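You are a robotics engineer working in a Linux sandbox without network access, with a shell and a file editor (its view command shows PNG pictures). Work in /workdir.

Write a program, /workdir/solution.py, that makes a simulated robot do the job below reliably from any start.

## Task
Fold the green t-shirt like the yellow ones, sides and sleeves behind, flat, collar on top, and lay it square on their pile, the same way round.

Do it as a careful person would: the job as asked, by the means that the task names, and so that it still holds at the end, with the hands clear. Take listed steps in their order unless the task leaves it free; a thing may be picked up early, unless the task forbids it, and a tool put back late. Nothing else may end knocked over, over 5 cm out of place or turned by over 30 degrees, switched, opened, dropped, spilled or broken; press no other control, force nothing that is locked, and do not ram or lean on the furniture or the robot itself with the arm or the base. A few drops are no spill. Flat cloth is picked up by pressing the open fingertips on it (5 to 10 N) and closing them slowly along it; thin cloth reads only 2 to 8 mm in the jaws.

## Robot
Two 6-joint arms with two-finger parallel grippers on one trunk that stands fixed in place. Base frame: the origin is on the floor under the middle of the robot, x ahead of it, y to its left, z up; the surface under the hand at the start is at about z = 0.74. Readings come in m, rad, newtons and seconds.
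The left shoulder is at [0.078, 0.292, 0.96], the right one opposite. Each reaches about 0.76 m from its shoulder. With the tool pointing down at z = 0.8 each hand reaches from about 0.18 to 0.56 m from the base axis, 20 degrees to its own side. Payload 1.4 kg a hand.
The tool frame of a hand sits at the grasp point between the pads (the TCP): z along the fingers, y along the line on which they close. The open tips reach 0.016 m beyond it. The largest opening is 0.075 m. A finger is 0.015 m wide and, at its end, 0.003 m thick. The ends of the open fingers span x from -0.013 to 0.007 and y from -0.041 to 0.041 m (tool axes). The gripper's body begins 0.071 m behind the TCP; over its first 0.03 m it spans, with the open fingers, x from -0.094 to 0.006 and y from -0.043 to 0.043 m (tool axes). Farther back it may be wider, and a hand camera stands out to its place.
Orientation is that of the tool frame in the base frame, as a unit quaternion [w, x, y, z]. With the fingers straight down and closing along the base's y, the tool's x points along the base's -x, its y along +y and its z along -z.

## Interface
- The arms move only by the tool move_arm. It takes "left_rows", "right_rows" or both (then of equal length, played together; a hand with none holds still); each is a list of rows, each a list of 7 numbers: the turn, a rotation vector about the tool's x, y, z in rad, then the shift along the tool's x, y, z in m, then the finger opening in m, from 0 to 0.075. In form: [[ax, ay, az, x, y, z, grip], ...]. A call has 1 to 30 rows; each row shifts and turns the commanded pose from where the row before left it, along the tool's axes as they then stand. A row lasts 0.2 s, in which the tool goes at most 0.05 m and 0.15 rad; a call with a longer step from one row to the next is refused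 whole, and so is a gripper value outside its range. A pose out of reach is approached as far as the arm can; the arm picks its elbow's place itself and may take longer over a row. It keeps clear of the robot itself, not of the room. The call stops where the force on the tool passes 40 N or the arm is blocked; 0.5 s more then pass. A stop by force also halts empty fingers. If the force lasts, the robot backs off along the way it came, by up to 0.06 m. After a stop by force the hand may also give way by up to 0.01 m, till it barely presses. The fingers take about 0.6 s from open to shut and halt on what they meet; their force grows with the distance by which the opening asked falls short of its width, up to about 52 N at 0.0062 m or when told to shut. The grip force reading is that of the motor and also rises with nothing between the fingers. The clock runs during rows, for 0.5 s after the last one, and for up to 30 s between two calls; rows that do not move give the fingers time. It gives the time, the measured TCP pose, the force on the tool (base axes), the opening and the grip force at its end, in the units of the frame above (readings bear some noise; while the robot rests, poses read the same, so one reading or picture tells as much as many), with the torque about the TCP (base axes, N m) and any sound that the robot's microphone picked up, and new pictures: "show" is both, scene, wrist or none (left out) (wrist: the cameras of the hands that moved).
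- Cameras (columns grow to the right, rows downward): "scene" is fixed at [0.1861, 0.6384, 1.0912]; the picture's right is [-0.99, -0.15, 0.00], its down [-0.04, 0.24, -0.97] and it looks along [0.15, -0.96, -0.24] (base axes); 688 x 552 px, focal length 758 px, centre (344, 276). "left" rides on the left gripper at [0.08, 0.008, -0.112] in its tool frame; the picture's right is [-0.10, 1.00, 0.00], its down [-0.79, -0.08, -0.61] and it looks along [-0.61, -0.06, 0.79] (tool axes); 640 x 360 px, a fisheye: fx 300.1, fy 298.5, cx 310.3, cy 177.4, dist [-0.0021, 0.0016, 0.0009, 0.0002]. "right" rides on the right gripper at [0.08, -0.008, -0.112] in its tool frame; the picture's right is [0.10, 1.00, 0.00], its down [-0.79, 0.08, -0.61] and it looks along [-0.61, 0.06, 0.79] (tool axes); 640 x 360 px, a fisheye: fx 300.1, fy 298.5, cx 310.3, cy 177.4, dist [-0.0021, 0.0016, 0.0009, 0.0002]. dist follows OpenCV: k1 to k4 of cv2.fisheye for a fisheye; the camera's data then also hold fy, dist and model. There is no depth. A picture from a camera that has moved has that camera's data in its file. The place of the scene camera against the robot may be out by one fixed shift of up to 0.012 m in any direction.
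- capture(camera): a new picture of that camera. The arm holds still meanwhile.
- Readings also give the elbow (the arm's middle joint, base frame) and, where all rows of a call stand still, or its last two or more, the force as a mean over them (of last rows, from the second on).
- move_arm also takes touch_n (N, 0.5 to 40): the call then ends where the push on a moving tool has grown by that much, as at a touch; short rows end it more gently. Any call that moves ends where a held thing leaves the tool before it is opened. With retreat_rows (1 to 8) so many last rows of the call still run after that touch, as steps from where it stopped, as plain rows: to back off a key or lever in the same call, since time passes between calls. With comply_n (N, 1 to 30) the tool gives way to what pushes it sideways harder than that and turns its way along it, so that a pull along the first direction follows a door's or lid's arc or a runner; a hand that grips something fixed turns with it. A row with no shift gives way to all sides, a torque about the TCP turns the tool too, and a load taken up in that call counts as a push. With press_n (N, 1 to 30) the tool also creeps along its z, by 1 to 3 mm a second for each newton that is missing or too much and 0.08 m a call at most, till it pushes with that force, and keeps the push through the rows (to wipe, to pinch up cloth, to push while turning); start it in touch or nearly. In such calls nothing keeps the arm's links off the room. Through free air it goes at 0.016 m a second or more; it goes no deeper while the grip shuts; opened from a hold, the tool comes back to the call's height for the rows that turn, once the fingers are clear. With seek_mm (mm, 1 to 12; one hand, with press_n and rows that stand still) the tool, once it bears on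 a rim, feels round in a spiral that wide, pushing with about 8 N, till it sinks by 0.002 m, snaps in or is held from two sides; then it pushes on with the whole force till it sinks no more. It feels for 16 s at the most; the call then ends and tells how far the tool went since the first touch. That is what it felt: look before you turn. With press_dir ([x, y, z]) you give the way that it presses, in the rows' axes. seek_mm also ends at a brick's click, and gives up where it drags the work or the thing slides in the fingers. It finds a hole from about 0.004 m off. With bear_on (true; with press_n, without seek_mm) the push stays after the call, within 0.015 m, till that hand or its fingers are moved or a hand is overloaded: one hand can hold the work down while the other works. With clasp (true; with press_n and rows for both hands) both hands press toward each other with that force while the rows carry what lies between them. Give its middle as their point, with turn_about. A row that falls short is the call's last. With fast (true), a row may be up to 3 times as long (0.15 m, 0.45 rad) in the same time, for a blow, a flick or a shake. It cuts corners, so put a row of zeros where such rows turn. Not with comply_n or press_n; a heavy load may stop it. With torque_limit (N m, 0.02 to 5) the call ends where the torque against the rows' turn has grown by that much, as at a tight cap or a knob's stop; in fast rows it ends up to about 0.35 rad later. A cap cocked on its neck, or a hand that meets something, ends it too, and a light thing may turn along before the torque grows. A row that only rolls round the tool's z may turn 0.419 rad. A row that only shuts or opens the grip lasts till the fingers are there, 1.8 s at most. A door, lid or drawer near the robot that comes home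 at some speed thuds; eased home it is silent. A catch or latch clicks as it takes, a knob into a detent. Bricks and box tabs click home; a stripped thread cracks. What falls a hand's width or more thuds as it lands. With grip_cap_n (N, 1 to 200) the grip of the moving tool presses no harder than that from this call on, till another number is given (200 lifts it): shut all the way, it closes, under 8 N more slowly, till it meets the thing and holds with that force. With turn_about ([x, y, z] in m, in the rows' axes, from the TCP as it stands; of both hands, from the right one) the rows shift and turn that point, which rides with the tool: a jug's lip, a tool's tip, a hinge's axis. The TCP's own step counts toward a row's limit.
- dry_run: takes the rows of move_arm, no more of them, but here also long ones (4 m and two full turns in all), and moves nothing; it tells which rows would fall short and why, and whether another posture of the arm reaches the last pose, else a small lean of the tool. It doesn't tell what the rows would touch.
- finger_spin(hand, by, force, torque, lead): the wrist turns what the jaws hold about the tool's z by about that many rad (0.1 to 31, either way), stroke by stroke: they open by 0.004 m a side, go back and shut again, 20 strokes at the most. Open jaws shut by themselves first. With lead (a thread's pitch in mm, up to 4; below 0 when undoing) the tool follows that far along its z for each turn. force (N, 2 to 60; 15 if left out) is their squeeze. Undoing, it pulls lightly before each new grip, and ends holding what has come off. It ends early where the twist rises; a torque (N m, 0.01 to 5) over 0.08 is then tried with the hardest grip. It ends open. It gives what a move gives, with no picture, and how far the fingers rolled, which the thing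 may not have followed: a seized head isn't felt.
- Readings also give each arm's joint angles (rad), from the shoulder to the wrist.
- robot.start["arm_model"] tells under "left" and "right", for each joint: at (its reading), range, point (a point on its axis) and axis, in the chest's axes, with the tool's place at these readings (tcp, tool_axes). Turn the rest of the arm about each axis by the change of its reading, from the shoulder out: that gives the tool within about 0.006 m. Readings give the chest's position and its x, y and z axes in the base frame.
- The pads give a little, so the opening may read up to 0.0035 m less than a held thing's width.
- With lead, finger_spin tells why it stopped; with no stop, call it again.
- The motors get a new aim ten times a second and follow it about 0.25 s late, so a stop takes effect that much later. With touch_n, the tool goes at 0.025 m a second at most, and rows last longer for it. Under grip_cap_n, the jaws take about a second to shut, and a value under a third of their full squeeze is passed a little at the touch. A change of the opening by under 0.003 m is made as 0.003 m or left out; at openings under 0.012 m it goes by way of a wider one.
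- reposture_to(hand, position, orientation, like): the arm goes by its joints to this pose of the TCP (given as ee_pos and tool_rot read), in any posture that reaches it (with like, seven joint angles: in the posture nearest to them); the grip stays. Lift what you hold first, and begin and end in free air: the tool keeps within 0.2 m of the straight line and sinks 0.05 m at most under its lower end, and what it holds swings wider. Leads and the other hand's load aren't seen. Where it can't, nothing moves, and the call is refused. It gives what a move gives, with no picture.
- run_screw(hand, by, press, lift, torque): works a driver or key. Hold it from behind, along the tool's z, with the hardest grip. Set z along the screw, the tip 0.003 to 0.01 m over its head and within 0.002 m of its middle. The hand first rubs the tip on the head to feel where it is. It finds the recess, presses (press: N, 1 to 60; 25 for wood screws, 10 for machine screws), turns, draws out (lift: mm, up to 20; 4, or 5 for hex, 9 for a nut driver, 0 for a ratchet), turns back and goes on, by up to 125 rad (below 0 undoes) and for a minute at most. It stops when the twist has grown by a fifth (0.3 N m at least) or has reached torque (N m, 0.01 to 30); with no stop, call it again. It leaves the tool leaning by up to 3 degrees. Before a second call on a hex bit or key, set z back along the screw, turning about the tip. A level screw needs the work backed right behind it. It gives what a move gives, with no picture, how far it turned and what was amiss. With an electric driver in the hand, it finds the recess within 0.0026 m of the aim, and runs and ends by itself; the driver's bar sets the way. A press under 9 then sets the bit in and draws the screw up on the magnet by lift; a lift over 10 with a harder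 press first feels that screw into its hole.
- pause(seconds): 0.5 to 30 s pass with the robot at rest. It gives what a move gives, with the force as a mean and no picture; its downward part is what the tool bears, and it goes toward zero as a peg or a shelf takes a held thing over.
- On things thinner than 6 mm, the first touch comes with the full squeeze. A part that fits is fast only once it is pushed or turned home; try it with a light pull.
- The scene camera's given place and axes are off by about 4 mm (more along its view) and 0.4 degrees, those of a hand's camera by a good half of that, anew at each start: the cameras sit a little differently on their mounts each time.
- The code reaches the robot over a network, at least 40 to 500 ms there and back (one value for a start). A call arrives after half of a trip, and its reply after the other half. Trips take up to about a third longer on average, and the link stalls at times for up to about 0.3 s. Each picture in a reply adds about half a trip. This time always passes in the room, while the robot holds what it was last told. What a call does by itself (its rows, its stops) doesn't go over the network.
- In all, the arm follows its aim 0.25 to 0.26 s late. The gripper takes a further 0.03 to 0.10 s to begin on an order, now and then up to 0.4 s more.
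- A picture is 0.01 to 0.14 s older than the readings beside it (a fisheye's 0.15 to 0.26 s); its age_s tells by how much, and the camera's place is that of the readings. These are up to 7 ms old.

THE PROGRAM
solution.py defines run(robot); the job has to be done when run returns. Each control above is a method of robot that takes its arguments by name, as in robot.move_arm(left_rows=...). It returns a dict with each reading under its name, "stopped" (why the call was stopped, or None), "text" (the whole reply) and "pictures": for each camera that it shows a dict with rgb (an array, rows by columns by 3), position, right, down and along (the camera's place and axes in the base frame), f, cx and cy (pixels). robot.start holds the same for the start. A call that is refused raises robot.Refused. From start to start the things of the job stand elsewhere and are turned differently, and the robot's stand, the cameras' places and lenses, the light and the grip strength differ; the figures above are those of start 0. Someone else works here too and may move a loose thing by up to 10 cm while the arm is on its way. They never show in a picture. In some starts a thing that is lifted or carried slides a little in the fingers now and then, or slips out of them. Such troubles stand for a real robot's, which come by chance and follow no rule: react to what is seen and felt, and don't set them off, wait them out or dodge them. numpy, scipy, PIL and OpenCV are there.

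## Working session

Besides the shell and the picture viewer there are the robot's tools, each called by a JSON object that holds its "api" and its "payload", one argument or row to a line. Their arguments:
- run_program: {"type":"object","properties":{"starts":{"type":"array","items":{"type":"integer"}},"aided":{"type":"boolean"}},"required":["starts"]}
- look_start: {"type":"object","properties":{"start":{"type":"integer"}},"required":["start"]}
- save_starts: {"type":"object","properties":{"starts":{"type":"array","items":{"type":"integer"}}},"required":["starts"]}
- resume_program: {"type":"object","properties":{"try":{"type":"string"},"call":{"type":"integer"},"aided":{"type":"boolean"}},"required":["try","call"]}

Start 0 reads:
time: 0.0
left_ee_pos: [0.3633, 0.1594, 0.9526]
left_tool_rot: [0.004, 0.004, 1.0, 0.002]
left_wrist_force: [-0.9, 0.3, 0.5]
left_torque: [-0.05, 0.03, 0.03]
left_gripper_width: 0.075
left_grasp_force: 0.2
left_joint angles: [0.389, 0.393, 0.0, 1.461, 1.281, 1.576, 0.379]
left_elbow: [0.172, 0.2541, 1.204]
right_ee_pos: [0.3086, -0.1278, 0.9524]
right_tool_rot: [0.001, -0.005, 1.0, 0.005]
right_wrist_force: [0.7, 0.1, 0.7]
right_torque: [0.03, -0.01, -0.01]
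right_gripper_width: 0.075
right_grasp_force: 0.1
right_joint angles: [0.529, 0.257, 0.0, 1.646, 1.234, 1.562, 0.518]
right_elbow: [0.1351, -0.2559, 1.2149]
chest position: [0.0001, 0.0001, 0.9599]
chest axes: [[1.0, 0.0, 0.0], [0.0, 1.0, 0.0], [0.0, 0.0, 1.0]]
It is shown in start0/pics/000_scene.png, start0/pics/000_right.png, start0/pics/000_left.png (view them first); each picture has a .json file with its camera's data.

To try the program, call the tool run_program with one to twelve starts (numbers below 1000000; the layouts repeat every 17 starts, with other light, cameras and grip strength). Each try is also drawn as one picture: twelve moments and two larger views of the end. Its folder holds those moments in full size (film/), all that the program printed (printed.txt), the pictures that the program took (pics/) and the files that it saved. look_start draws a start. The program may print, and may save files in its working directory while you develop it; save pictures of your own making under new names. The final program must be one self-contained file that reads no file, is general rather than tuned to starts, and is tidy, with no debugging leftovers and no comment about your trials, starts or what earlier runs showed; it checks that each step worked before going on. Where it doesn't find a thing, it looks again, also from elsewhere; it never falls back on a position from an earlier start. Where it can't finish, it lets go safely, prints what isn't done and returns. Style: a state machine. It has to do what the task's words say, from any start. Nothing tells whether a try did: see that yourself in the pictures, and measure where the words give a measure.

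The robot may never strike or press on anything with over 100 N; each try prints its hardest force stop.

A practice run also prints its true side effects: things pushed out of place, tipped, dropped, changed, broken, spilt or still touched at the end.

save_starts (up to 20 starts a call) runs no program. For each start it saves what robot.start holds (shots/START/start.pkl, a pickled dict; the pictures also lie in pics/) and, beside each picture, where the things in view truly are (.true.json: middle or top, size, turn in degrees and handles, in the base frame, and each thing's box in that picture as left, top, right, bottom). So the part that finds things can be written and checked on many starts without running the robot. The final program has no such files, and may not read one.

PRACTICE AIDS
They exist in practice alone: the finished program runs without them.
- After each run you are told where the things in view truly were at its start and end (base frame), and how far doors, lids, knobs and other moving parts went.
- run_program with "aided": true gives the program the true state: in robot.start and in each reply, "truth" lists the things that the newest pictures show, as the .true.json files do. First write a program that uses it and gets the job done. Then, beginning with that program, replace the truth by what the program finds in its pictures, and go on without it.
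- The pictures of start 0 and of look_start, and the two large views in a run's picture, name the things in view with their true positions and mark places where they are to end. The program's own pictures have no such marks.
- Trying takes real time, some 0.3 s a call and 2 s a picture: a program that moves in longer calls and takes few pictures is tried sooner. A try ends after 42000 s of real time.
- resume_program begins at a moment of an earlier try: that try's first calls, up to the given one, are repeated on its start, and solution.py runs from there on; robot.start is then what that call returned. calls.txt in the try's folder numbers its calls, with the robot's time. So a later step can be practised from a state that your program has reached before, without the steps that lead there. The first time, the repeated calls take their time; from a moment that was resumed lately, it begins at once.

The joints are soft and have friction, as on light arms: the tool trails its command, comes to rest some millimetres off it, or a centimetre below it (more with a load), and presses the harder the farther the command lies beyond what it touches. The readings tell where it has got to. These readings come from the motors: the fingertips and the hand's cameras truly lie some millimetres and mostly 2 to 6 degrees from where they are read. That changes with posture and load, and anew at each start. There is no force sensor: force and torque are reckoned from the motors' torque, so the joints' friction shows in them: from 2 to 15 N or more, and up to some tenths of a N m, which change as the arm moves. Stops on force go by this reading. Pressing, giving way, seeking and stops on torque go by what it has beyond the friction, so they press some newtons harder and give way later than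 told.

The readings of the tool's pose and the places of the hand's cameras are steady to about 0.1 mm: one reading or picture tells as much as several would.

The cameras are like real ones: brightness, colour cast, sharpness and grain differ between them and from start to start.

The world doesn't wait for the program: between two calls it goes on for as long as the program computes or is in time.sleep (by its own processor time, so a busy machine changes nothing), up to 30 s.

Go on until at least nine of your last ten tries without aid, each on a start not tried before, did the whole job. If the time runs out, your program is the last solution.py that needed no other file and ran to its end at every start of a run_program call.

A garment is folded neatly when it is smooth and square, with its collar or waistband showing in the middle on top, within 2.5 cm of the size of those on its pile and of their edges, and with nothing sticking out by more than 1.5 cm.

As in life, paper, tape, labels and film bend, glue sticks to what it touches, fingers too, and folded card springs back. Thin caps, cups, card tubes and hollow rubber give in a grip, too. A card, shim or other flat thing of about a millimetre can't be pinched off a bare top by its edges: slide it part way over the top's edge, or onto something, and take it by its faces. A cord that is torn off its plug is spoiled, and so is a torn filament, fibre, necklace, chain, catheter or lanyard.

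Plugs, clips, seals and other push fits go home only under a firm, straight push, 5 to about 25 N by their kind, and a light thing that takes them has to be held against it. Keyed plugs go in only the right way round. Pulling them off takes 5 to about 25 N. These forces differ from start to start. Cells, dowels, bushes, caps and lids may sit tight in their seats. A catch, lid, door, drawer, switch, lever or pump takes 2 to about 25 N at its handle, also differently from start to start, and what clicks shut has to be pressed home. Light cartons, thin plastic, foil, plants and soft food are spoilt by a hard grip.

```bash
cd /workdir && ls -laR . | head -50 && cat start0/pics/*.json && nproc && free -g && python3 -c "import cv2, scipy, numpy; print(cv2.__version__, scipy.__version__, numpy.__version__)"
```

```text
.:
total 16
drwxr-xr-x  4 agent agent 4096 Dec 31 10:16 .
drwxr-xr-x 22 root  root  4096 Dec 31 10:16 ..
drwxr-xr-x  2 agent agent 4096 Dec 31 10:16 pics
drwxr-xr-x  3 agent agent 4096 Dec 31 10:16 start0

./pics:
total 8
drwxr-xr-x 2 agent agent 4096 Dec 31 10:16 .
drwxr-xr-x 4 agent agent 4096 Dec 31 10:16 ..

./start0:
total 12
drwxr-xr-x 3 agent agent 4096 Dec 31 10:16 .
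drwxr-xr-x 4 agent agent 4096 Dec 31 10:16 ..
drwxr-xr-x 2 agent agent 4096 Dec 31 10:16 pics

./start0/pics:
total 1120
drwxr-xr-x 2 agent agent   4096 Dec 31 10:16 .
drwxr-xr-x 3 agent agent   4096 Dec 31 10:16 ..
-rw-r--r-- 1 agent agent    273 Jan  1  1970 000_left.json
-rw-r--r-- 1 agent agent 277360 Jan  1  1970 000_left.png
-rw-r--r-- 1 agent agent    272 Jan  1  1970 000_right.json
-rw-r--r-- 1 agent agent 296209 Jan  1  1970 000_right.png
-rw-r--r-- 1 agent agent    197 Jan  1  1970 000_scene.json
-rw-r--r-- 1 agent agent 545814 Jan  1  1970 000_scene.png
{"position": [0.2821, 0.167, 1.0631], "right": [0.106, 0.9944, 0.0052], "down": [0.7814, -0.0865, 0.6181], "along": [0.6151, -0.0614, -0.7862], "f": 300.1, "cx": 310.3, "cy": 177.4, "fy": 298.5, "dist": [-0.0021, 0.0016, 0.0009, 0.0002], "model": "fisheye", "age_s": 0.228}{"position": [0.2294, -0.137, 1.0645], "right": [-0.1091, 0.9939, 0.0117], "down": [0.7851, 0.079, 0.6143], "along": [0.6097, 0.0762, -0.789], "f": 300.1, "cx": 310.3, "cy": 177.4, "fy": 298.5, "dist": [-0.0021, 0.0016, 0.0009, 0.0002], "model": "fisheye", "age_s": 0.205}{"position": [0.1861, 0.6384, 1.0912], "right": [-0.988, -0.1544, 0.0], "down": [-0.0372, 0.238, -0.9706], "along": [0.1499, -0.9589, -0.2408], "f": 758.3, "cx": 344.0, "cy": 276.0, "age_s": 0.049}2
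               total        used        free      shared  buff/cache   available
Mem:               3           0           3           0           0           3
Swap:              0           0           0
4.12.0 1.16.1 2.3.5
```

View /workdir/start0/pics/000_scene.png

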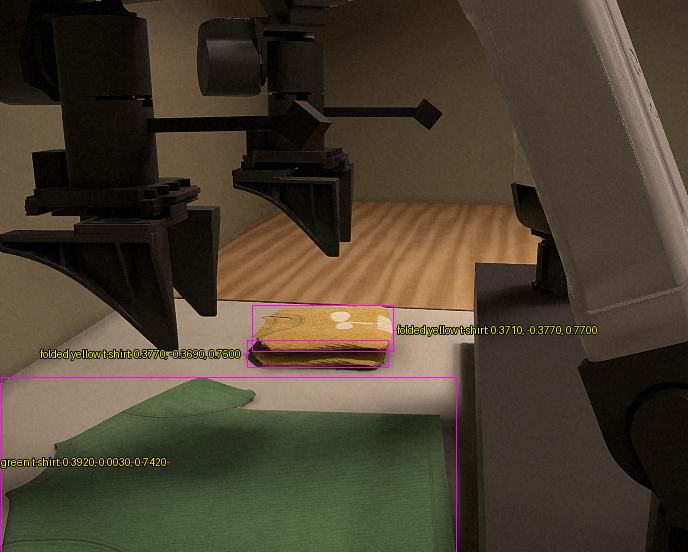

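View /workdir/start0/pics/000_left.png

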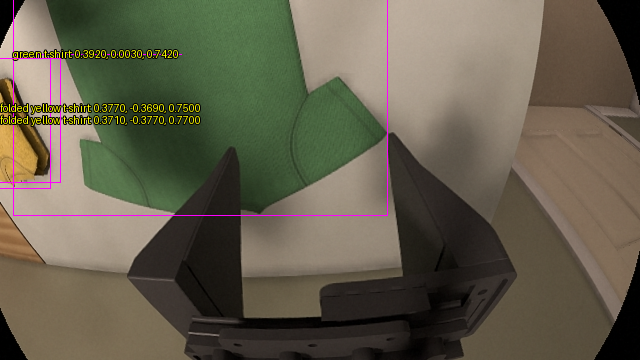

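View /workdir/start0/pics/000_right.png

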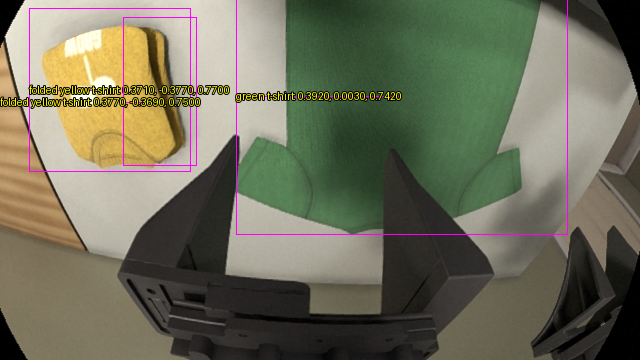

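{"api": "save_starts", "payload": {
  "starts": [0,1,2,3,4,5,6,7,8,9,10,11,12,13,14,15,16]
}}

```text
shots/0: start.pkl, pics/000_scene.true.json, pics/000_right.true.json, pics/000_left.true.json
shots/1: start.pkl, pics/000_scene.true.json, pics/000_right.true.json, pics/000_left.true.json
shots/2: start.pkl, pics/000_scene.true.json, pics/000_right.true.json, pics/000_left.true.json
shots/3: start.pkl, pics/000_scene.true.json, pics/000_right.true.json, pics/000_left.true.json
shots/4: start.pkl, pics/000_scene.true.json, pics/000_right.true.json, pics/000_left.true.json
shots/5: start.pkl, pics/000_scene.true.json, pics/000_right.true.json, pics/000_left.true.json
shots/6: start.pkl, pics/000_scene.true.json, pics/000_right.true.json, pics/000_left.true.json
shots/7: start.pkl, pics/000_scene.true.json, pics/000_right.true.json, pics/000_left.true.json
shots/8: start.pkl, pics/000_scene.true.json, pics/000_right.true.json, pics/000_left.true.json
shots/9: start.pkl, pics/000_scene.true.json, pics/000_right.true.json, pics/000_left.true.json
shots/10: start.pkl, pics/000_scene.true.json, pics/000_right.true.json, pics/000_left.true.json
shots/11: start.pkl, pics/000_scene.true.json, pics/000_right.true.json, pics/000_left.true.json
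shots/12: start.pkl, pics/000_scene.true.json, pics/000_right.true.json, pics/000_left.true.json
shots/13: start.pkl, pics/000_scene.true.json, pics/000_right.true.json, pics/000_left.true.json
shots/14: start.pkl, pics/000_scene.true.json, pics/000_right.true.json, pics/000_left.true.json
shots/15: start.pkl, pics/000_scene.true.json, pics/000_right.true.json, pics/000_left.true.json
shots/16: start.pkl, pics/000_scene.true.json, pics/000_right.true.json, pics/000_left.true.json
```

{"api": "look_start", "payload": {
  "start": 1
}}

```text
time: 0.0
left_ee_pos: [0.3184, 0.1011, 0.9527]
left_tool_rot: [0.001, 0.005, 1.0, -0.005]
left_wrist_force: [-0.2, 0.7, 0.3]
left_torque: [0.01, -0.05, 0.01]
left_gripper_width: 0.0751
left_grasp_force: 0.1
left_joint angles: [0.579, 0.342, 0.0, 1.531, 1.26, 1.562, 0.569]
left_elbow: [0.151, 0.241, 1.209]
right_ee_pos: [0.338, -0.205, 0.9524]
right_tool_rot: [0.003, -0.004, 1.0, 0.004]
right_wrist_force: [0.2, -0.6, -0.2]
right_torque: [0.0, -0.02, 0.0]
right_gripper_width: 0.0751
right_grasp_force: 0.0
right_joint angles: [0.284, 0.241, 0.0, 1.663, 1.23, 1.566, 0.276]
right_elbow: [0.14, -0.277, 1.2161]
chest position: [0.0001, 0.0, 0.96]
chest axes: [[1.0, 0.0, 0.0], [0.0, 1.0, 0.0], [0.0, 0.0, 1.0]]
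pictures: runs/002_start1/pics/000_scene.png, runs/002_start1/pics/000_right.png, runs/002_start1/pics/000_left.png
```

```bash
cd /workdir && ls -R . | head -80
```

```text
.:
pics
runs
shots
start0

./pics:

./runs:
002_start1

./runs/002_start1:
pics

./runs/002_start1/pics:
000_left.json
000_left.png
000_right.json
000_right.png
000_scene.json
000_scene.png

./shots:
0
1
10
11
12
13
14
15
16
2
3
4
5
6
7
8
9

./shots/0:
pics
start.pkl

./shots/0/pics:
000_left.json
000_left.png
000_left.true.json
000_right.json
000_right.png
000_right.true.json
000_scene.json
000_scene.png
000_scene.true.json

./shots/1:
pics
start.pkl

./shots/1/pics:
000_left.json
000_left.png
000_left.true.json
000_right.json
000_right.png
000_right.true.json
000_scene.json
000_scene.png
000_scene.true.json

./shots/10:
pics
start.pkl

./shots/10/pics:
000_left.json
000_left.png
000_left.true.json
000_right.json
```

```bash
cd /workdir && cat shots/0/pics/000_scene.true.json; echo; python3 -c "
import pickle, json, numpy as np
s=pickle.load(open('shots/0/start.pkl','rb'))
for k,v in s.items():
    if k=='pictures':
        for c,p in v.items(): print(c,{a:(b if a!='rgb' else b.shape) for a,b in p.items()})
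    else: print(k,v)
for i in range(17):
    d={}
    for c in ['scene','left','right']:
        t=json.load(open(f'shots/{i}/pics/000_{c}.true.json'))
        print(i,c,t if False else '', end=' ')
    print()
"
```

```text
{"time_s": 0.0, "things": [{"name": "green t-shirt", "centre": [0.392, 0.003, 0.742], "corners": [[0.175, 0.137, 0.742], [0.2, -0.163, 0.742], [0.511, -0.218, 0.743], [0.474, 0.241, 0.743]], "top_z": 0.748, "own_corners": [[0.2, -0.163, 0.742], [0.175, 0.137, 0.742], [0.474, 0.241, 0.743], [0.511, -0.218, 0.743]], "lies_open": 1.0, "neck": [0.571, 0.018, 0.742], "box": [1, 377, 456, 552]}, {"name": "folded yellow t-shirt", "centre": [0.371, -0.377, 0.77], "size": [0.18, 0.199, 0.02], "yaw": -84.0, "tilt": 0, "foot_top_z": [0.76, 0.781], "box": [252, 305, 393, 351]}, {"name": "folded yellow t-shirt", "centre": [0.377, -0.369, 0.75], "size": [0.18, 0.199, 0.02], "yaw": -87.0, "tilt": 0, "foot_top_z": [0.737, 0.762], "box": [247, 340, 388, 367]}]}
stopped None
text time: 0.0
left_ee_pos: [0.3633, 0.1594, 0.9526]
left_tool_rot: [0.004, 0.004, 1.0, 0.002]
left_wrist_force: [-0.9, 0.3, 0.5]
left_torque: [-0.05, 0.03, 0.03]
left_gripper_width: 0.075
left_grasp_force: 0.2
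left_joint angles: [0.389, 0.393, 0.0, 1.461, 1.281, 1.576, 0.379]
left_elbow: [0.172, 0.2541, 1.204]
right_ee_pos: [0.3086, -0.1278, 0.9524]
right_tool_rot: [0.001, -0.005, 1.0, 0.005]
right_wrist_force: [0.7, 0.1, 0.7]
right_torque: [0.03, -0.01, -0.01]
right_gripper_width: 0.075
right_grasp_force: 0.1
right_joint angles: [0.529, 0.257, 0.0, 1.646, 1.234, 1.562, 0.518]
right_elbow: [0.1351, -0.2559, 1.2149]
chest position: [0.0001, 0.0001, 0.9599]
chest axes: [[1.0, 0.0, 0.0], [0.0, 1.0, 0.0], [0.0, 0.0, 1.0]]
time 0.0
left_ee_pos [0.3633, 0.1594, 0.9526]
left_tool_rot [0.004, 0.004, 1.0, 0.002]
left_wrist_force [-0.9, 0.3, 0.5]
left_torque [-0.05, 0.03, 0.03]
left_gripper_width 0.075
left_grasp_force 0.2
left_joint angles [0.389, 0.393, 0.0, 1.461, 1.281, 1.576, 0.379]
left_elbow [0.172, 0.2541, 1.204]
right_ee_pos [0.3086, -0.1278, 0.9524]
right_tool_rot [0.001, -0.005, 1.0, 0.005]
right_wrist_force [0.7, 0.1, 0.7]
right_torque [0.03, -0.01, -0.01]
right_gripper_width 0.075
right_grasp_force 0.1
right_joint angles [0.529, 0.257, 0.0, 1.646, 1.234, 1.562, 0.518]
right_elbow [0.1351, -0.2559, 1.2149]
chest position [0.0001, 0.0001, 0.9599]
chest axes [[1.0, 0.0, 0.0], [0.0, 1.0, 0.0], [0.0, 0.0, 1.0]]
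scene {'position': array([0.1861, 0.6384, 1.0912]), 'right': array([-0.988 , -0.1544,  0.    ]), 'down': array([-0.0372,  0.238 , -0.9706]), 'along': array([ 0.1499, -0.9589, -0.2408]), 'f': 758.3, 'cx': 344.0, 'cy': 276.0, 'age_s': 0.049, 'rgb': (552, 688, 3)}
right {'position': array([ 0.2294, -0.137 ,  1.0645]), 'right': array([-0.1091,  0.9939,  0.0117]), 'down': array([0.7851, 0.079 , 0.6143]), 'along': array([ 0.6097,  0.0762, -0.789 ]), 'f': 300.1, 'cx': 310.3, 'cy': 177.4, 'fy': 298.5, 'dist': array([-0.0021,  0.0016,  0.0009,  0.0002]), 'model': 'fisheye', 'age_s': 0.205, 'rgb': (360, 640, 3)}
left {'position': array([0.2821, 0.167 , 1.0631]), 'right': array([0.106 , 0.9944, 0.0052]), 'down': array([ 0.7814, -0.0865,  0.6181]), 'along': array([ 0.6151, -0.0614, -0.7862]), 'f': 300.1, 'cx': 310.3, 'cy': 177.4, 'fy': 298.5, 'dist': array([-0.0021,  0.0016,  0.0009,  0.0002]), 'model': 'fisheye', 'age_s': 0.228, 'rgb': (360, 640, 3)}
arm_model {'left': {'at': [0.38868, 0.3927, 0.0, 1.46014, 1.2816, 1.57673, 0.37943], 'range': [[-2.58309, 3.01942], [-1.53589, 2.05949], [0.0, 0.0], [0.03491, 3.05433], [-1.53589, 1.53589], [0.03491, 3.10669], [-2.05949, 2.05949]], 'point': [[0.06, 0.3, -0.0409], [0.0785, 0.2924, 0.0], [0.0785, 0.2924, 0.0], [0.172, 0.2541, 0.2439], [0.4052, 0.1586, 0.2333], [0.4423, 0.1435, 0.1596], [0.406, 0.1585, 0.124]], 'axis': [[0.0, 0.0, -1.0], [0.3789, 0.9254, 0.0], [0.0, 0.0, 0.0], [0.3789, 0.9254, 0.0], [0.3789, 0.9254, 0.0], [0.9254, -0.3789, 0.0071], [-0.0088, -0.0028, 1.0]], 'slides': [False, False, False, False, False, False, False], 'tcp': [0.3632, 0.1593, -0.0073], 'tool_axes': [[-0.9999, 0.0092, -0.0088], [0.0092, 1.0, 0.0029], [0.0088, 0.0028, -1.0]]}, 'right': {'at': [0.52883, 0.25569, 0.0, 1.64515, 1.23342, 1.56242, 0.51766], 'range':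 [[-2.58309, 3.01942], [-1.53589, 2.05949], [0.0, 0.0], [0.03491, 3.05433], [-1.53589, 1.53589], [0.03491, 3.10669], [-2.05949, 2.05949]], 'point': [[0.06, -0.3, -0.0409], [0.0773, -0.2899, 0.0], [0.0773, -0.2899, 0.0], [0.1349, -0.2562, 0.2554], [0.3518, -0.1294, 0.2328], [0.3864, -0.1092, 0.1591], [0.3524, -0.1288, 0.1235]], 'axis': [[0.0, 0.0, 1.0], [-0.5046, 0.8634, 0.0], [0.0, 0.0, 0.0], [-0.5046, 0.8634, 0.0], [-0.5046, 0.8634, 0.0], [-0.8633, -0.5046, -0.0074], [0.0022, 0.0109, -0.9999]], 'slides': [False, False, False, False, False, False, False], 'tcp': [0.3087, -0.1278, -0.0076], 'tool_axes': [[-0.9999, -0.0112, -0.0023], [-0.0112, 0.9999, 0.0109], [0.0022, 0.0109, -0.9999]]}}
0 scene  0 left  0 right  
1 scene  1 left  1 right  
2 scene  2 left  2 right  
3 scene  3 left  3 right  
4 scene  4 left  4 right  
5 scene  5 left  5 right  
6 scene  6 left  6 right  
7 scene  7 left  7 right  
8 scene  8 left  8 right  
9 scene  9 left  9 right  
10 scene  10 left  10 right  
11 scene  11 left  11 right  
12 scene  12 left  12 right  
13 scene  13 left  13 right  
14 scene  14 left  14 right  
15 scene  15 left  15 right  
16 scene  16 left  16 right  
```

```bash
cd /workdir && mkdir -p dev && python3 -c "
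from PIL import Image
for part,rng in enumerate([range(0,6),range(6,12),range(12,17)]):
    W=Image.new('RGB',(450+640*2,360*len(rng)))
    for r,i in enumerate(rng):
        W.paste(Image.open(f'shots/{i}/pics/000_scene.png').resize((450,360)),(0,360*r))
        W.paste(Image.open(f'shots/{i}/pics/000_right.png'),(450,360*r))
        W.paste(Image.open(f'shots/{i}/pics/000_left.png'),(450+640,360*r))
    W.save(f'dev/m{part}.png')
"
```

```text
(no output)
```

View /workdir/dev/m0.png

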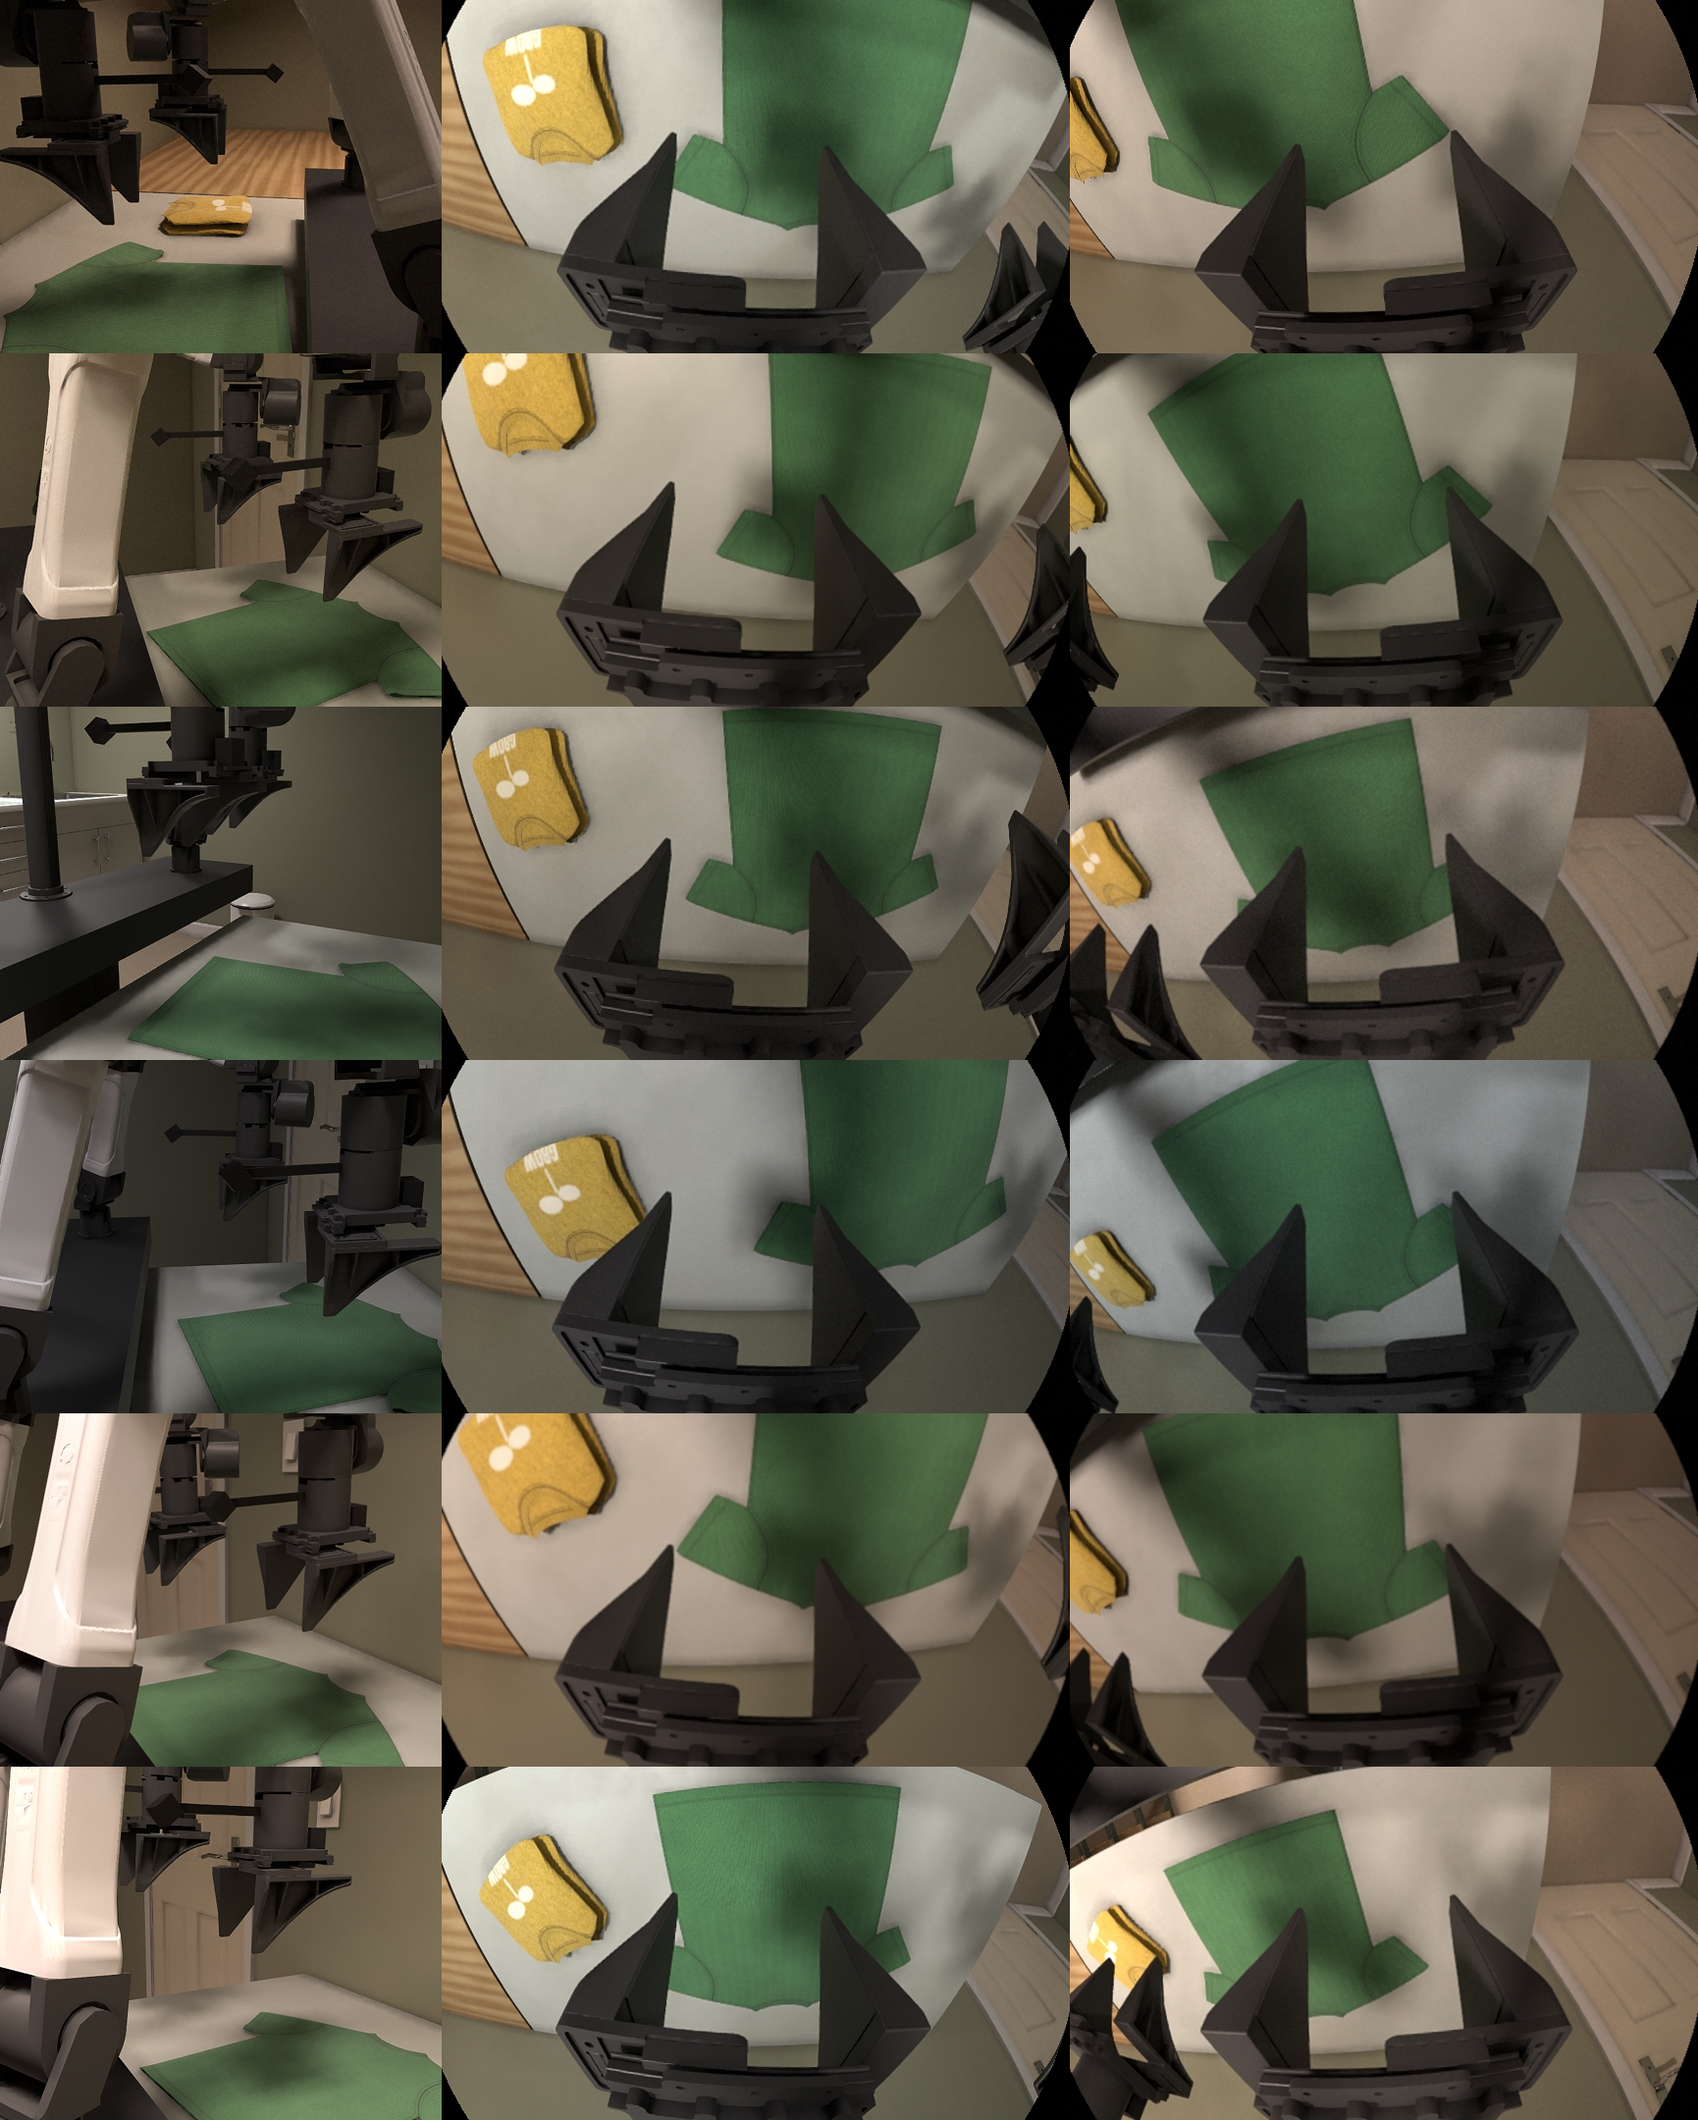

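```bash
cd /workdir && python3 -c "
import pickle, json, numpy as np
for i in range(17):
    d={}
    for c in ['scene','left','right']:
        t=json.load(open(f'shots/{i}/pics/000_{c}.true.json'))
        for th in t['things']:
            d[(th['name'],tuple(th['centre']))]=th
    s=pickle.load(open(f'shots/{i}/start.pkl','rb'))
    print('start',i, 'scene cam',s['pictures']['scene']['position'],s['pictures']['scene']['along'])
    for k,th in d.items():
        if 'own_corners' in th:
            c=np.array(th['own_corners']); n=np.array(th['neck']); h=(c[0]+c[1])/2
            ax=n-h
            print('   ',th['name'],th['centre'],'hem',h.round(3),'neck',n,'hemw %.3f span %.3f len %.3f ang %.1f'%(np.linalg.norm(c[0]-c[1]),np.linalg.norm(c[2]-c[3]),np.linalg.norm(ax),np.degrees(np.arctan2(ax[1],ax[0]))))
        else: print('   ',th['name'],th['centre'],th.get('size'),th.get('yaw'),th.get('foot_top_z'))
"
```

```text
start 0 scene cam [0.1861 0.6384 1.0912] [ 0.1499 -0.9589 -0.2408]
    green t-shirt [0.392, 0.003, 0.742] hem [ 0.188 -0.013  0.742] neck [0.571 0.018 0.742] hemw 0.301 span 0.460 len 0.385 ang 4.6
    folded yellow t-shirt [0.371, -0.377, 0.77] [0.18, 0.199, 0.02] -84.0 [0.76, 0.781]
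    folded yellow t-shirt [0.377, -0.369, 0.75] [0.18, 0.199, 0.02] -87.0 [0.737, 0.762]
start 1 scene cam [ 0.104  -0.6432  1.1455] [ 0.2748  0.9149 -0.2958]
    green t-shirt [0.43, 0.004, 0.742] hem [ 0.23  -0.044  0.742] neck [0.605 0.046 0.742] hemw 0.301 span 0.460 len 0.385 ang 13.4
    folded yellow t-shirt [0.322, -0.475, 0.77] [0.18, 0.199, 0.02] -83.0 [0.76, 0.781]
    folded yellow t-shirt [0.327, -0.466, 0.75] [0.18, 0.199, 0.02] -85.0 [0.737, 0.762]
start 2 scene cam [ 0.6077 -0.5869  1.0744] [-0.4503  0.8621 -0.2324]
    green t-shirt [0.443, 0.014, 0.742] hem [ 0.239 -0.009  0.742] neck [0.622 0.034 0.742] hemw 0.301 span 0.461 len 0.385 ang 6.5
    folded yellow t-shirt [0.356, -0.458, 0.77] [0.18, 0.199, 0.02] -82.0 [0.76, 0.781]
    folded yellow t-shirt [0.361, -0.449, 0.75] [0.18, 0.199, 0.02] -85.0 [0.737, 0.762]
start 3 scene cam [ 0.2282 -0.664   1.1512] [ 0.088   0.9489 -0.3032]
    green t-shirt [0.45, 0.024, 0.742] hem [ 0.249 -0.016  0.742] neck [0.626 0.059 0.742] hemw 0.301 span 0.460 len 0.384 ang 11.2
    folded yellow t-shirt [0.494, -0.439, 0.77] [0.18, 0.199, 0.02] -79.0 [0.76, 0.781]
    folded yellow t-shirt [0.498, -0.43, 0.75] [0.18, 0.199, 0.02] -82.0 [0.737, 0.762]
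start 4 scene cam [ 0.0275 -0.5847  1.098 ] [ 0.4794  0.8449 -0.2374]
    green t-shirt [0.407, 0.011, 0.742] hem [0.202 0.026 0.742] neck [ 0.586 -0.003  0.742] hemw 0.301 span 0.461 len 0.385 ang -4.3
    folded yellow t-shirt [0.327, -0.398, 0.77] [0.18, 0.199, 0.02] -76.0 [0.76, 0.781]
    folded yellow t-shirt [0.331, -0.388, 0.75] [0.18, 0.199, 0.02] -79.0 [0.737, 0.762]
start 5 scene cam [ 0.0271 -0.589   1.065 ] [ 0.4731  0.856  -0.2086]
    green t-shirt [0.466, -0.083, 0.742] hem [ 0.262 -0.1    0.742] neck [ 0.645 -0.067  0.742] hemw 0.301 span 0.461 len 0.385 ang 4.9
    folded yellow t-shirt [0.414, -0.454, 0.77] [0.18, 0.199, 0.02] -63.0 [0.76, 0.781]
    folded yellow t-shirt [0.415, -0.445, 0.75] [0.18, 0.199, 0.02] -66.0 [0.737, 0.762]
start 6 scene cam [ 0.5086 -0.6979  1.0147] [-0.2989  0.9453 -0.1306]
    green t-shirt [0.435, -0.015, 0.742] hem [0.231 0.009 0.742] neck [ 0.614 -0.035  0.742] hemw 0.302 span 0.461 len 0.386 ang -6.6
    folded yellow t-shirt [0.31, -0.442, 0.77] [0.18, 0.199, 0.02] -99.0 [0.76, 0.781]
    folded yellow t-shirt [0.314, -0.438, 0.75] [0.18, 0.199, 0.02] -102.0 [0.737, 0.762]
start 7 scene cam [-0.2103  0.8709  1.2283] [ 0.4978 -0.8199 -0.2827]
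    green t-shirt [0.439, 0.062, 0.742] hem [ 0.254 -0.024  0.742] neck [0.602 0.139 0.742] hemw 0.302 span 0.461 len 0.384 ang 25.2
    folded yellow t-shirt [0.379, -0.352, 0.77] [0.18, 0.199, 0.02] -63.0 [0.76, 0.781]
    folded yellow t-shirt [0.381, -0.344, 0.75] [0.18, 0.199, 0.02] -65.0 [0.737, 0.762]
start 8 scene cam [ 0.0073 -0.5738  1.1621] [ 0.5425  0.7742 -0.3261]
    green t-shirt [0.491, -0.088, 0.742] hem [ 0.288 -0.123  0.742] neck [ 0.668 -0.058  0.742] hemw 0.301 span 0.461 len 0.385 ang 9.6
    folded yellow t-shirt [0.373, -0.429, 0.77] [0.18, 0.199, 0.02] -98.0 [0.76, 0.781]
    folded yellow t-shirt [0.377, -0.425, 0.75] [0.18, 0.199, 0.02] -101.0 [0.737, 0.762]
start 9 scene cam [0.0877 0.6696 1.0278] [ 0.4063 -0.8941 -0.1885]
    green t-shirt [0.528, 0.131, 0.742] hem [0.326 0.09  0.742] neck [0.704 0.166 0.742] hemw 0.301 span 0.461 len 0.385 ang 11.3
    folded yellow t-shirt [0.39, -0.284, 0.77] [0.18, 0.199, 0.02] -70.0 [0.76, 0.781]
    folded yellow t-shirt [0.392, -0.273, 0.75] [0.18, 0.199, 0.02] -72.0 [0.737, 0.762]
start 10 scene cam [ 0.4005 -0.5921  1.1486] [-0.0118  0.9537 -0.3005]
    green t-shirt [0.559, 0.112, 0.742] hem [0.378 0.018 0.742] neck [0.719 0.195 0.742] hemw 0.302 span 0.460 len 0.385 ang 27.4
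    folded yellow t-shirt [0.418, -0.289, 0.77] [0.18, 0.199, 0.02] -110.0 [0.76, 0.781]
    folded yellow t-shirt [0.421, -0.287, 0.75] [0.18, 0.199, 0.02] -113.0 [0.737, 0.762]
start 11 scene cam [ 0.1398 -0.7131  1.0402] [ 0.2464  0.9543 -0.1691]
    green t-shirt [0.474, -0.097, 0.742] hem [ 0.271 -0.13   0.742] neck [ 0.651 -0.068  0.742] hemw 0.301 span 0.460 len 0.385 ang 9.4
    folded yellow t-shirt [0.362, -0.458, 0.77] [0.18, 0.199, 0.02] -125.0 [0.76, 0.781]
    folded yellow t-shirt [0.363, -0.454, 0.75] [0.18, 0.199, 0.02] -128.0 [0.737, 0.762]
start 12 scene cam [ 0.6178 -0.5779  1.0761] [-0.47    0.8431 -0.2615]
    green t-shirt [0.449, -0.06, 0.742] hem [ 0.244 -0.077  0.742] neck [ 0.628 -0.045  0.742] hemw 0.301 span 0.461 len 0.385 ang 4.8
    folded yellow t-shirt [0.306, -0.401, 0.77] [0.18, 0.199, 0.02] -78.0 [0.76, 0.781]
    folded yellow t-shirt [0.31, -0.392, 0.75] [0.18, 0.199, 0.02] -80.0 [0.737, 0.762]
start 13 scene cam [0.1544 0.5492 1.0377] [ 0.2958 -0.9396 -0.172 ]
    green t-shirt [0.501, -0.027, 0.742] hem [ 0.303 -0.082  0.742] neck [0.674 0.021 0.742] hemw 0.302 span 0.461 len 0.385 ang 15.4
    folded yellow t-shirt [0.437, -0.449, 0.77] [0.18, 0.199, 0.02] -77.0 [0.76, 0.781]
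    folded yellow t-shirt [0.441, -0.439, 0.75] [0.18, 0.199, 0.02] -79.0 [0.737, 0.762]
start 14 scene cam [0.3516 0.5813 1.1831] [-0.1007 -0.8958 -0.4329]
    green t-shirt [0.423, 0.011, 0.742] hem [0.223 0.056 0.742] neck [ 0.598 -0.028  0.742] hemw 0.301 span 0.461 len 0.384 ang -12.6
    folded yellow t-shirt [0.488, -0.454, 0.77] [0.18, 0.199, 0.02] -114.0 [0.76, 0.781]
    folded yellow t-shirt [0.49, -0.452, 0.75] [0.18, 0.199, 0.02] -116.0 [0.737, 0.762]
start 15 scene cam [ 0.2418 -0.6696  1.016 ] [ 0.0552  0.9843 -0.1677]
    green t-shirt [0.419, 0.014, 0.742] hem [0.214 0.028 0.742] neck [0.598 0.001 0.742] hemw 0.301 span 0.460 len 0.384 ang -4.0
    folded yellow t-shirt [0.39, -0.432, 0.77] [0.18, 0.199, 0.02] -53.0 [0.76, 0.781]
    folded yellow t-shirt [0.39, -0.43, 0.75] [0.18, 0.199, 0.02] -56.0 [0.737, 0.762]
start 16 scene cam [ 0.3575 -0.7344  1.0655] [-0.0117  0.9817 -0.1898]
    green t-shirt [0.512, -0.011, 0.742] hem [ 0.308 -0.032  0.742] neck [0.691 0.008 0.742] hemw 0.302 span 0.461 len 0.385 ang 6.0
    folded yellow t-shirt [0.476, -0.484, 0.77] [0.18, 0.199, 0.02] -94.0 [0.76, 0.781]
    folded yellow t-shirt [0.481, -0.48, 0.75] [0.18, 0.199, 0.02] -97.0 [0.737, 0.762]
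```

```bash
mkdir -p /workdir/dev && cd /workdir && cat > dev/base.py <<'EOF'
import numpy as np, cv2, pickle, time, os
from scipy.spatial.transform import Rotation as Rot, Slerp
np.set_printoptions(precision=4, suppress=True, linewidth=160)
HANDS=('left','right')
DOWN=np.diag([-1.,1.,-1.])
def quat2R(q): return Rot.from_quat([q[1],q[2],q[3],q[0]]).as_matrix()
def rv(v): return Rot.from_rotvec(np.asarray(v,float)).as_matrix()
def Rz(a): return rv([0,0,a])
def Ry(a): return rv([0,a,0])
def Rx(a): return rv([a,0,0])
def logR(R): return Rot.from_matrix(R).as_rotvec()
rad=np.radians
class Bot:
    def __init__(s,robot):
        s.r=robot; s.last=robot.start; s.log=[]
        s.cmd={h:s.pose(h) for h in HANDS}
        s.grip={h:(0.075 if s.last[h+'_gripper_width']>0.07 else (0.0 if s.last[h+'_gripper_width']<0.02 else s.last[h+'_gripper_width'])) for h in HANDS}
        s.t0=time.time()
    def pose(s,h): return np.array(s.last[h+'_ee_pos'],float),quat2R(s.last[h+'_tool_rot'])
    def keep(s,r,tag=''):
        d={k:v for k,v in r.items() if k not in('pictures','text')}
        d['pictures']=r.get('pictures'); d['tag']=tag; d['cmd']={h:(s.cmd[h][0].copy(),s.cmd[h][1].copy()) for h in HANDS}
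        s.log.append(d)
    def save(s): pickle.dump(s.log,open('log.pkl','wb'))
    def play(s,paths,tag='',**kw):
        n=len(next(iter(paths.values())))
        for a in range(0,n,30):
            args={}
            for h,path in paths.items():
                rows=[]; p,R=s.cmd[h]
                for (q,Q,g) in path[a:a+30]:
                    rows.append([*map(float,logR(R.T@Q)),*map(float,R.T@(np.asarray(q)-p)),float(g)])
                    p,R=np.asarray(q,float),Q
                args[h+'_rows']=rows; s.cmd[h]=(p,R); s.grip[h]=g
            k=dict(kw)
            if a+30<n: k.pop('show',None)
            r=s.r.move_arm(**args,**k); s.last=r; s.keep(r,tag)
            if r['stopped']:
                print('  STOP',tag,r['stopped'])
                for h in paths: s.cmd[h]=s.pose(h)
                break
        return r
    def line(s,h,p,R=None,g=None,n=1):
        p0,R0=s.cmd[h]; R=R0 if R is None else R; g0=s.grip[h]; g=g0 if g is None else g
        p=p0 if p is None else np.asarray(p,float)
        w=logR(R0.T@R)
        return [(p0+(p-p0)*t,R0@rv(w*t),g0+(g-g0)*t) for t in np.arange(1,n+1)/n]
    def go(s,tag='',step=0.03,n=1,left=None,right=None,**kw):
        T={h:t for h,t in (('left',left),('right',right)) if t is not None}
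        for h,t in T.items():
            p,R,g=s.line(h,*t)[0]
            n=max(n,int(np.ceil(np.linalg.norm(p-s.cmd[h][0])/step)),int(np.ceil(np.linalg.norm(logR(s.cmd[h][1].T@R))/0.13)))
        return s.play({h:s.line(h,*t,n=n) for h,t in T.items()},tag,**kw)
    def rep(s,tag='',hands=HANDS):
        for h in hands:
            p,R=s.pose(h); L=s.last
            print(f"{tag} t={L['time']:.1f} rt={time.time()-s.t0:.0f} {h[0]} p={p} dp={(p-s.cmd[h][0])*1000} dr={np.degrees(logR(R@s.cmd[h][1].T)).round(1)} F={L[h+'_wrist_force']} w={L[h+'_gripper_width']} gf={L[h+'_grasp_force']}")
    def snap(s,cam,tag=''):
        r=s.r.capture(camera=cam); d=dict(s.last); d.update(r); s.keep(d,tag); return r
def truth(r,name):
    t=r.get('truth')
    if isinstance(t,dict): t=t.get('things')
    return [x for x in (t or []) if name in x['name']]
EOF
cat > dev/e1.py <<'EOF'
def run(robot):
    b=Bot(robot)
    print(os.getcwd(), robot.start.get('truth'))
    b.keep(robot.start,'start')
    r=b.go('up',left=([0.33,0.2,1.05],Ry(rad(25))@DOWN),right=([0.33,-0.2,1.05],Ry(rad(25))@DOWN),show='both'); b.rep('up')
    print(r['text']); print([k for k in r])
    r=b.go('still',left=(None,),right=(None,),n=2); b.rep('still')
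    r=b.go('still',left=(None,),right=(None,),n=2); b.rep('still')
    r=b.go('up2',left=([0.40,0.12,1.0],Ry(rad(10))@DOWN),right=([0.40,-0.35,1.0],Ry(rad(10))@DOWN),show='both'); b.rep('up2')
    r=b.go('over',left=([0.35,0.2,0.9],Rz(rad(-90))@DOWN),right=([0.48,-0.19,0.80],DOWN,0.04),show='both'); b.rep('over')
    r=b.go('touch',right=([0.48,-0.19,0.74],),step=0.005,touch_n=5,show='both'); b.rep('touch',['right'])
    print(r['text'])
    r=b.go('press',right=(None,),n=5,press_n=7); b.rep('press',['right'])
    print(r['text'])
    r=b.go('pinch',right=(None,None,0.0),n=10,press_n=7,show='both'); b.rep('pinch',['right'])
    b.cmd['right']=(b.pose('right')[0],b.cmd['right'][1])
    r=b.go('lift',right=([0.48,-0.17,0.82],),step=0.015,show='both'); b.rep('lift',['right'])
    r=b.snap('left'); print(r['text'],[k for k in r])
    r=b.go('lift',right=([0.48,-0.10,0.87],),step=0.015,show='both'); b.rep('lift',['right'])
    print(truth(r,'green'))
    b.snap('left')
    b.save()
EOF
cat dev/base.py dev/e1.py > solution.py
```

```text
(no output)
```

{"api": "run_program", "payload": {
  "starts": [0],
  "aided": true
}}

```text
start 0: the program ran to its end; ended at 24 s after 12 calls; force stops 0; side effects: tee is still touched; picture: runs/003_start0/film.png
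truly, at the start (base frame, m): green t-shirt middle [0.392, 0.003, 0.742], its own corners (two of the hem, then the upper outer ends) [[0.2, -0.163, 0.742], [0.175, 0.137, 0.742], [0.474, 0.241, 0.743], [0.511, -0.218, 0.743]], the middle of its top edge [0.571, 0.018, 0.742], 100% lying open; folded yellow t-shirt middle [0.371, -0.377, 0.77], turned -84.0 degrees; folded yellow t-shirt middle [0.377, -0.369, 0.75], turned -87.0 degrees
truly, at the end (base frame, m): green t-shirt middle [0.392, -0.012, 0.756], its own corners (two of the hem, then the upper outer ends) [[0.199, -0.17, 0.742], [0.196, 0.132, 0.742], [0.516, 0.193, 0.742], [0.507, -0.118, 0.803]], the middle of its top edge [0.544, -0.049, 0.742], 88% lying open; folded yellow t-shirt middle [0.377, -0.369, 0.75], turned -87.0 degrees; folded yellow t-shirt middle [0.371, -0.377, 0.77], turned -84.0 degrees
0.372, 0.0, 1.981, 0.534, 1.716, -1.079]
left_elbow: [0.1609, 0.2429, 1.2059]
right_ee_pos: [0.5323, -0.1426, 0.7598]
right_tool_rot: [0.127, -0.006, 0.992, 0.005]
right_wrist_force: [3.2, 1.5, 4.3]
right_torque: [-0.07, 0.02, 0.02]
right_gripper_width: 0.04
right_grasp_force: 0.0
right_joint angles: [0.318, 1.026, 0.0, 1.162, 0.707, 1.637, 0.298]
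right_elbow: [0.2941, -0.2229, 1.097]
right joints allow a turn about the tool's z of: [1.745, -2.443]
chest position: [-0.0, 0.0001, 0.9599]
chest axes: [[1.0, 0.0, 0.0001], [0.0, 1.0, 0.0], [-0.0001, 0.0, 1.0]]
stopped in row 9 (right hand): the force on the tool changed by as much as was asked; the commanded pose now lies on the row's line, as far along as the tool got
press t=12.4 rt=85 r p=[ 0.5325 -0.1431  0.7579] dp=[ 0.2 -0.5 -1.9] dr=[-0.   0.3  0. ] F=[-4.5, -0.3, 7.0] w=0.04 gf=0.0
time: 12.4
left_ee_pos: [0.4139, 0.1738, 0.8452]
left_tool_rot: [0.101, 0.699, 0.7, 0.104]
left_wrist_force: [0.2, 0.1, -0.5]
left_mean force: [0.39, -0.3, -0.36]
left_torque: [0.03, 0.0, -0.01]
left_gripper_width: 0.075
left_grasp_force: 0.0
left_joint angles: [0.51, 0.372, 0.0, 1.981, 0.534, 1.716, -1.079]
left_elbow: [0.1609, 0.2429, 1.2059]
right_ee_pos: [0.5325, -0.1431, 0.7579]
right_tool_rot: [0.124, -0.006, 0.992, 0.005]
right_wrist_force: [-4.5, -0.3, 7.0]
right_mean force: [-1.82, -0.15, 4.89]
right_torque: [-0.08, 0.0, -0.03]
right_gripper_width: 0.04
right_grasp_force: 0.0
right_joint angles: [0.318, 1.033, 0.0, 1.155, 0.712, 1.637, 0.297]
right_elbow: [0.2951, -0.2232, 1.0951]
right joints allow a turn about the tool's z of: [1.745, -2.443]
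chest position: [-0.0, 0.0001, 0.9599]
chest axes: [[1.0, 0.0, 0.0002], [0.0, 1.0, 0.0], [-0.0002, 0.0, 1.0]]
pinch t=20.0 rt=215 r p=[ 0.5346 -0.1425  0.7584] dp=[ 2.3  0.1 -1.4] dr=[ 0.2  0.  -0.1] F=[1.2, 0.9, 8.8] w=0.0032 gf=19.1
lift t=21.8 rt=236 r p=[ 0.4792 -0.1691  0.8124] dp=[-0.8  0.9 -7.6] dr=[-0.   0.5 -0.6] F=[2.9, 1.0, -0.7] w=0.0032 gf=19.3
taken ['stopped', 'text', 'taken', 'truth', 'pictures']
lift t=23.9 rt=261 r p=[ 0.4818 -0.0998  0.8649] dp=[ 1.8  0.2 -5.1] dr=[ 0.5 -0.2  0.6] F=[-3.6, -1.7, -0.1] w=0.0032 gf=19.2
[{'name': 'green t-shirt', 'centre': [0.392, -0.012, 0.756], 'corners': [[0.196, 0.132, 0.742], [0.199, -0.17, 0.742], [0.547, -0.097, 0.758], [0.508, 0.202, 0.743]], 'top_z': 0.859, 'own_corners': [[0.199, -0.17, 0.742], [0.196, 0.132, 0.742], [0.516, 0.193, 0.742], [0.507, -0.117, 0.802]], 'lies_open': 0.88, 'neck': [0.544, -0.049, 0.742]}]
```

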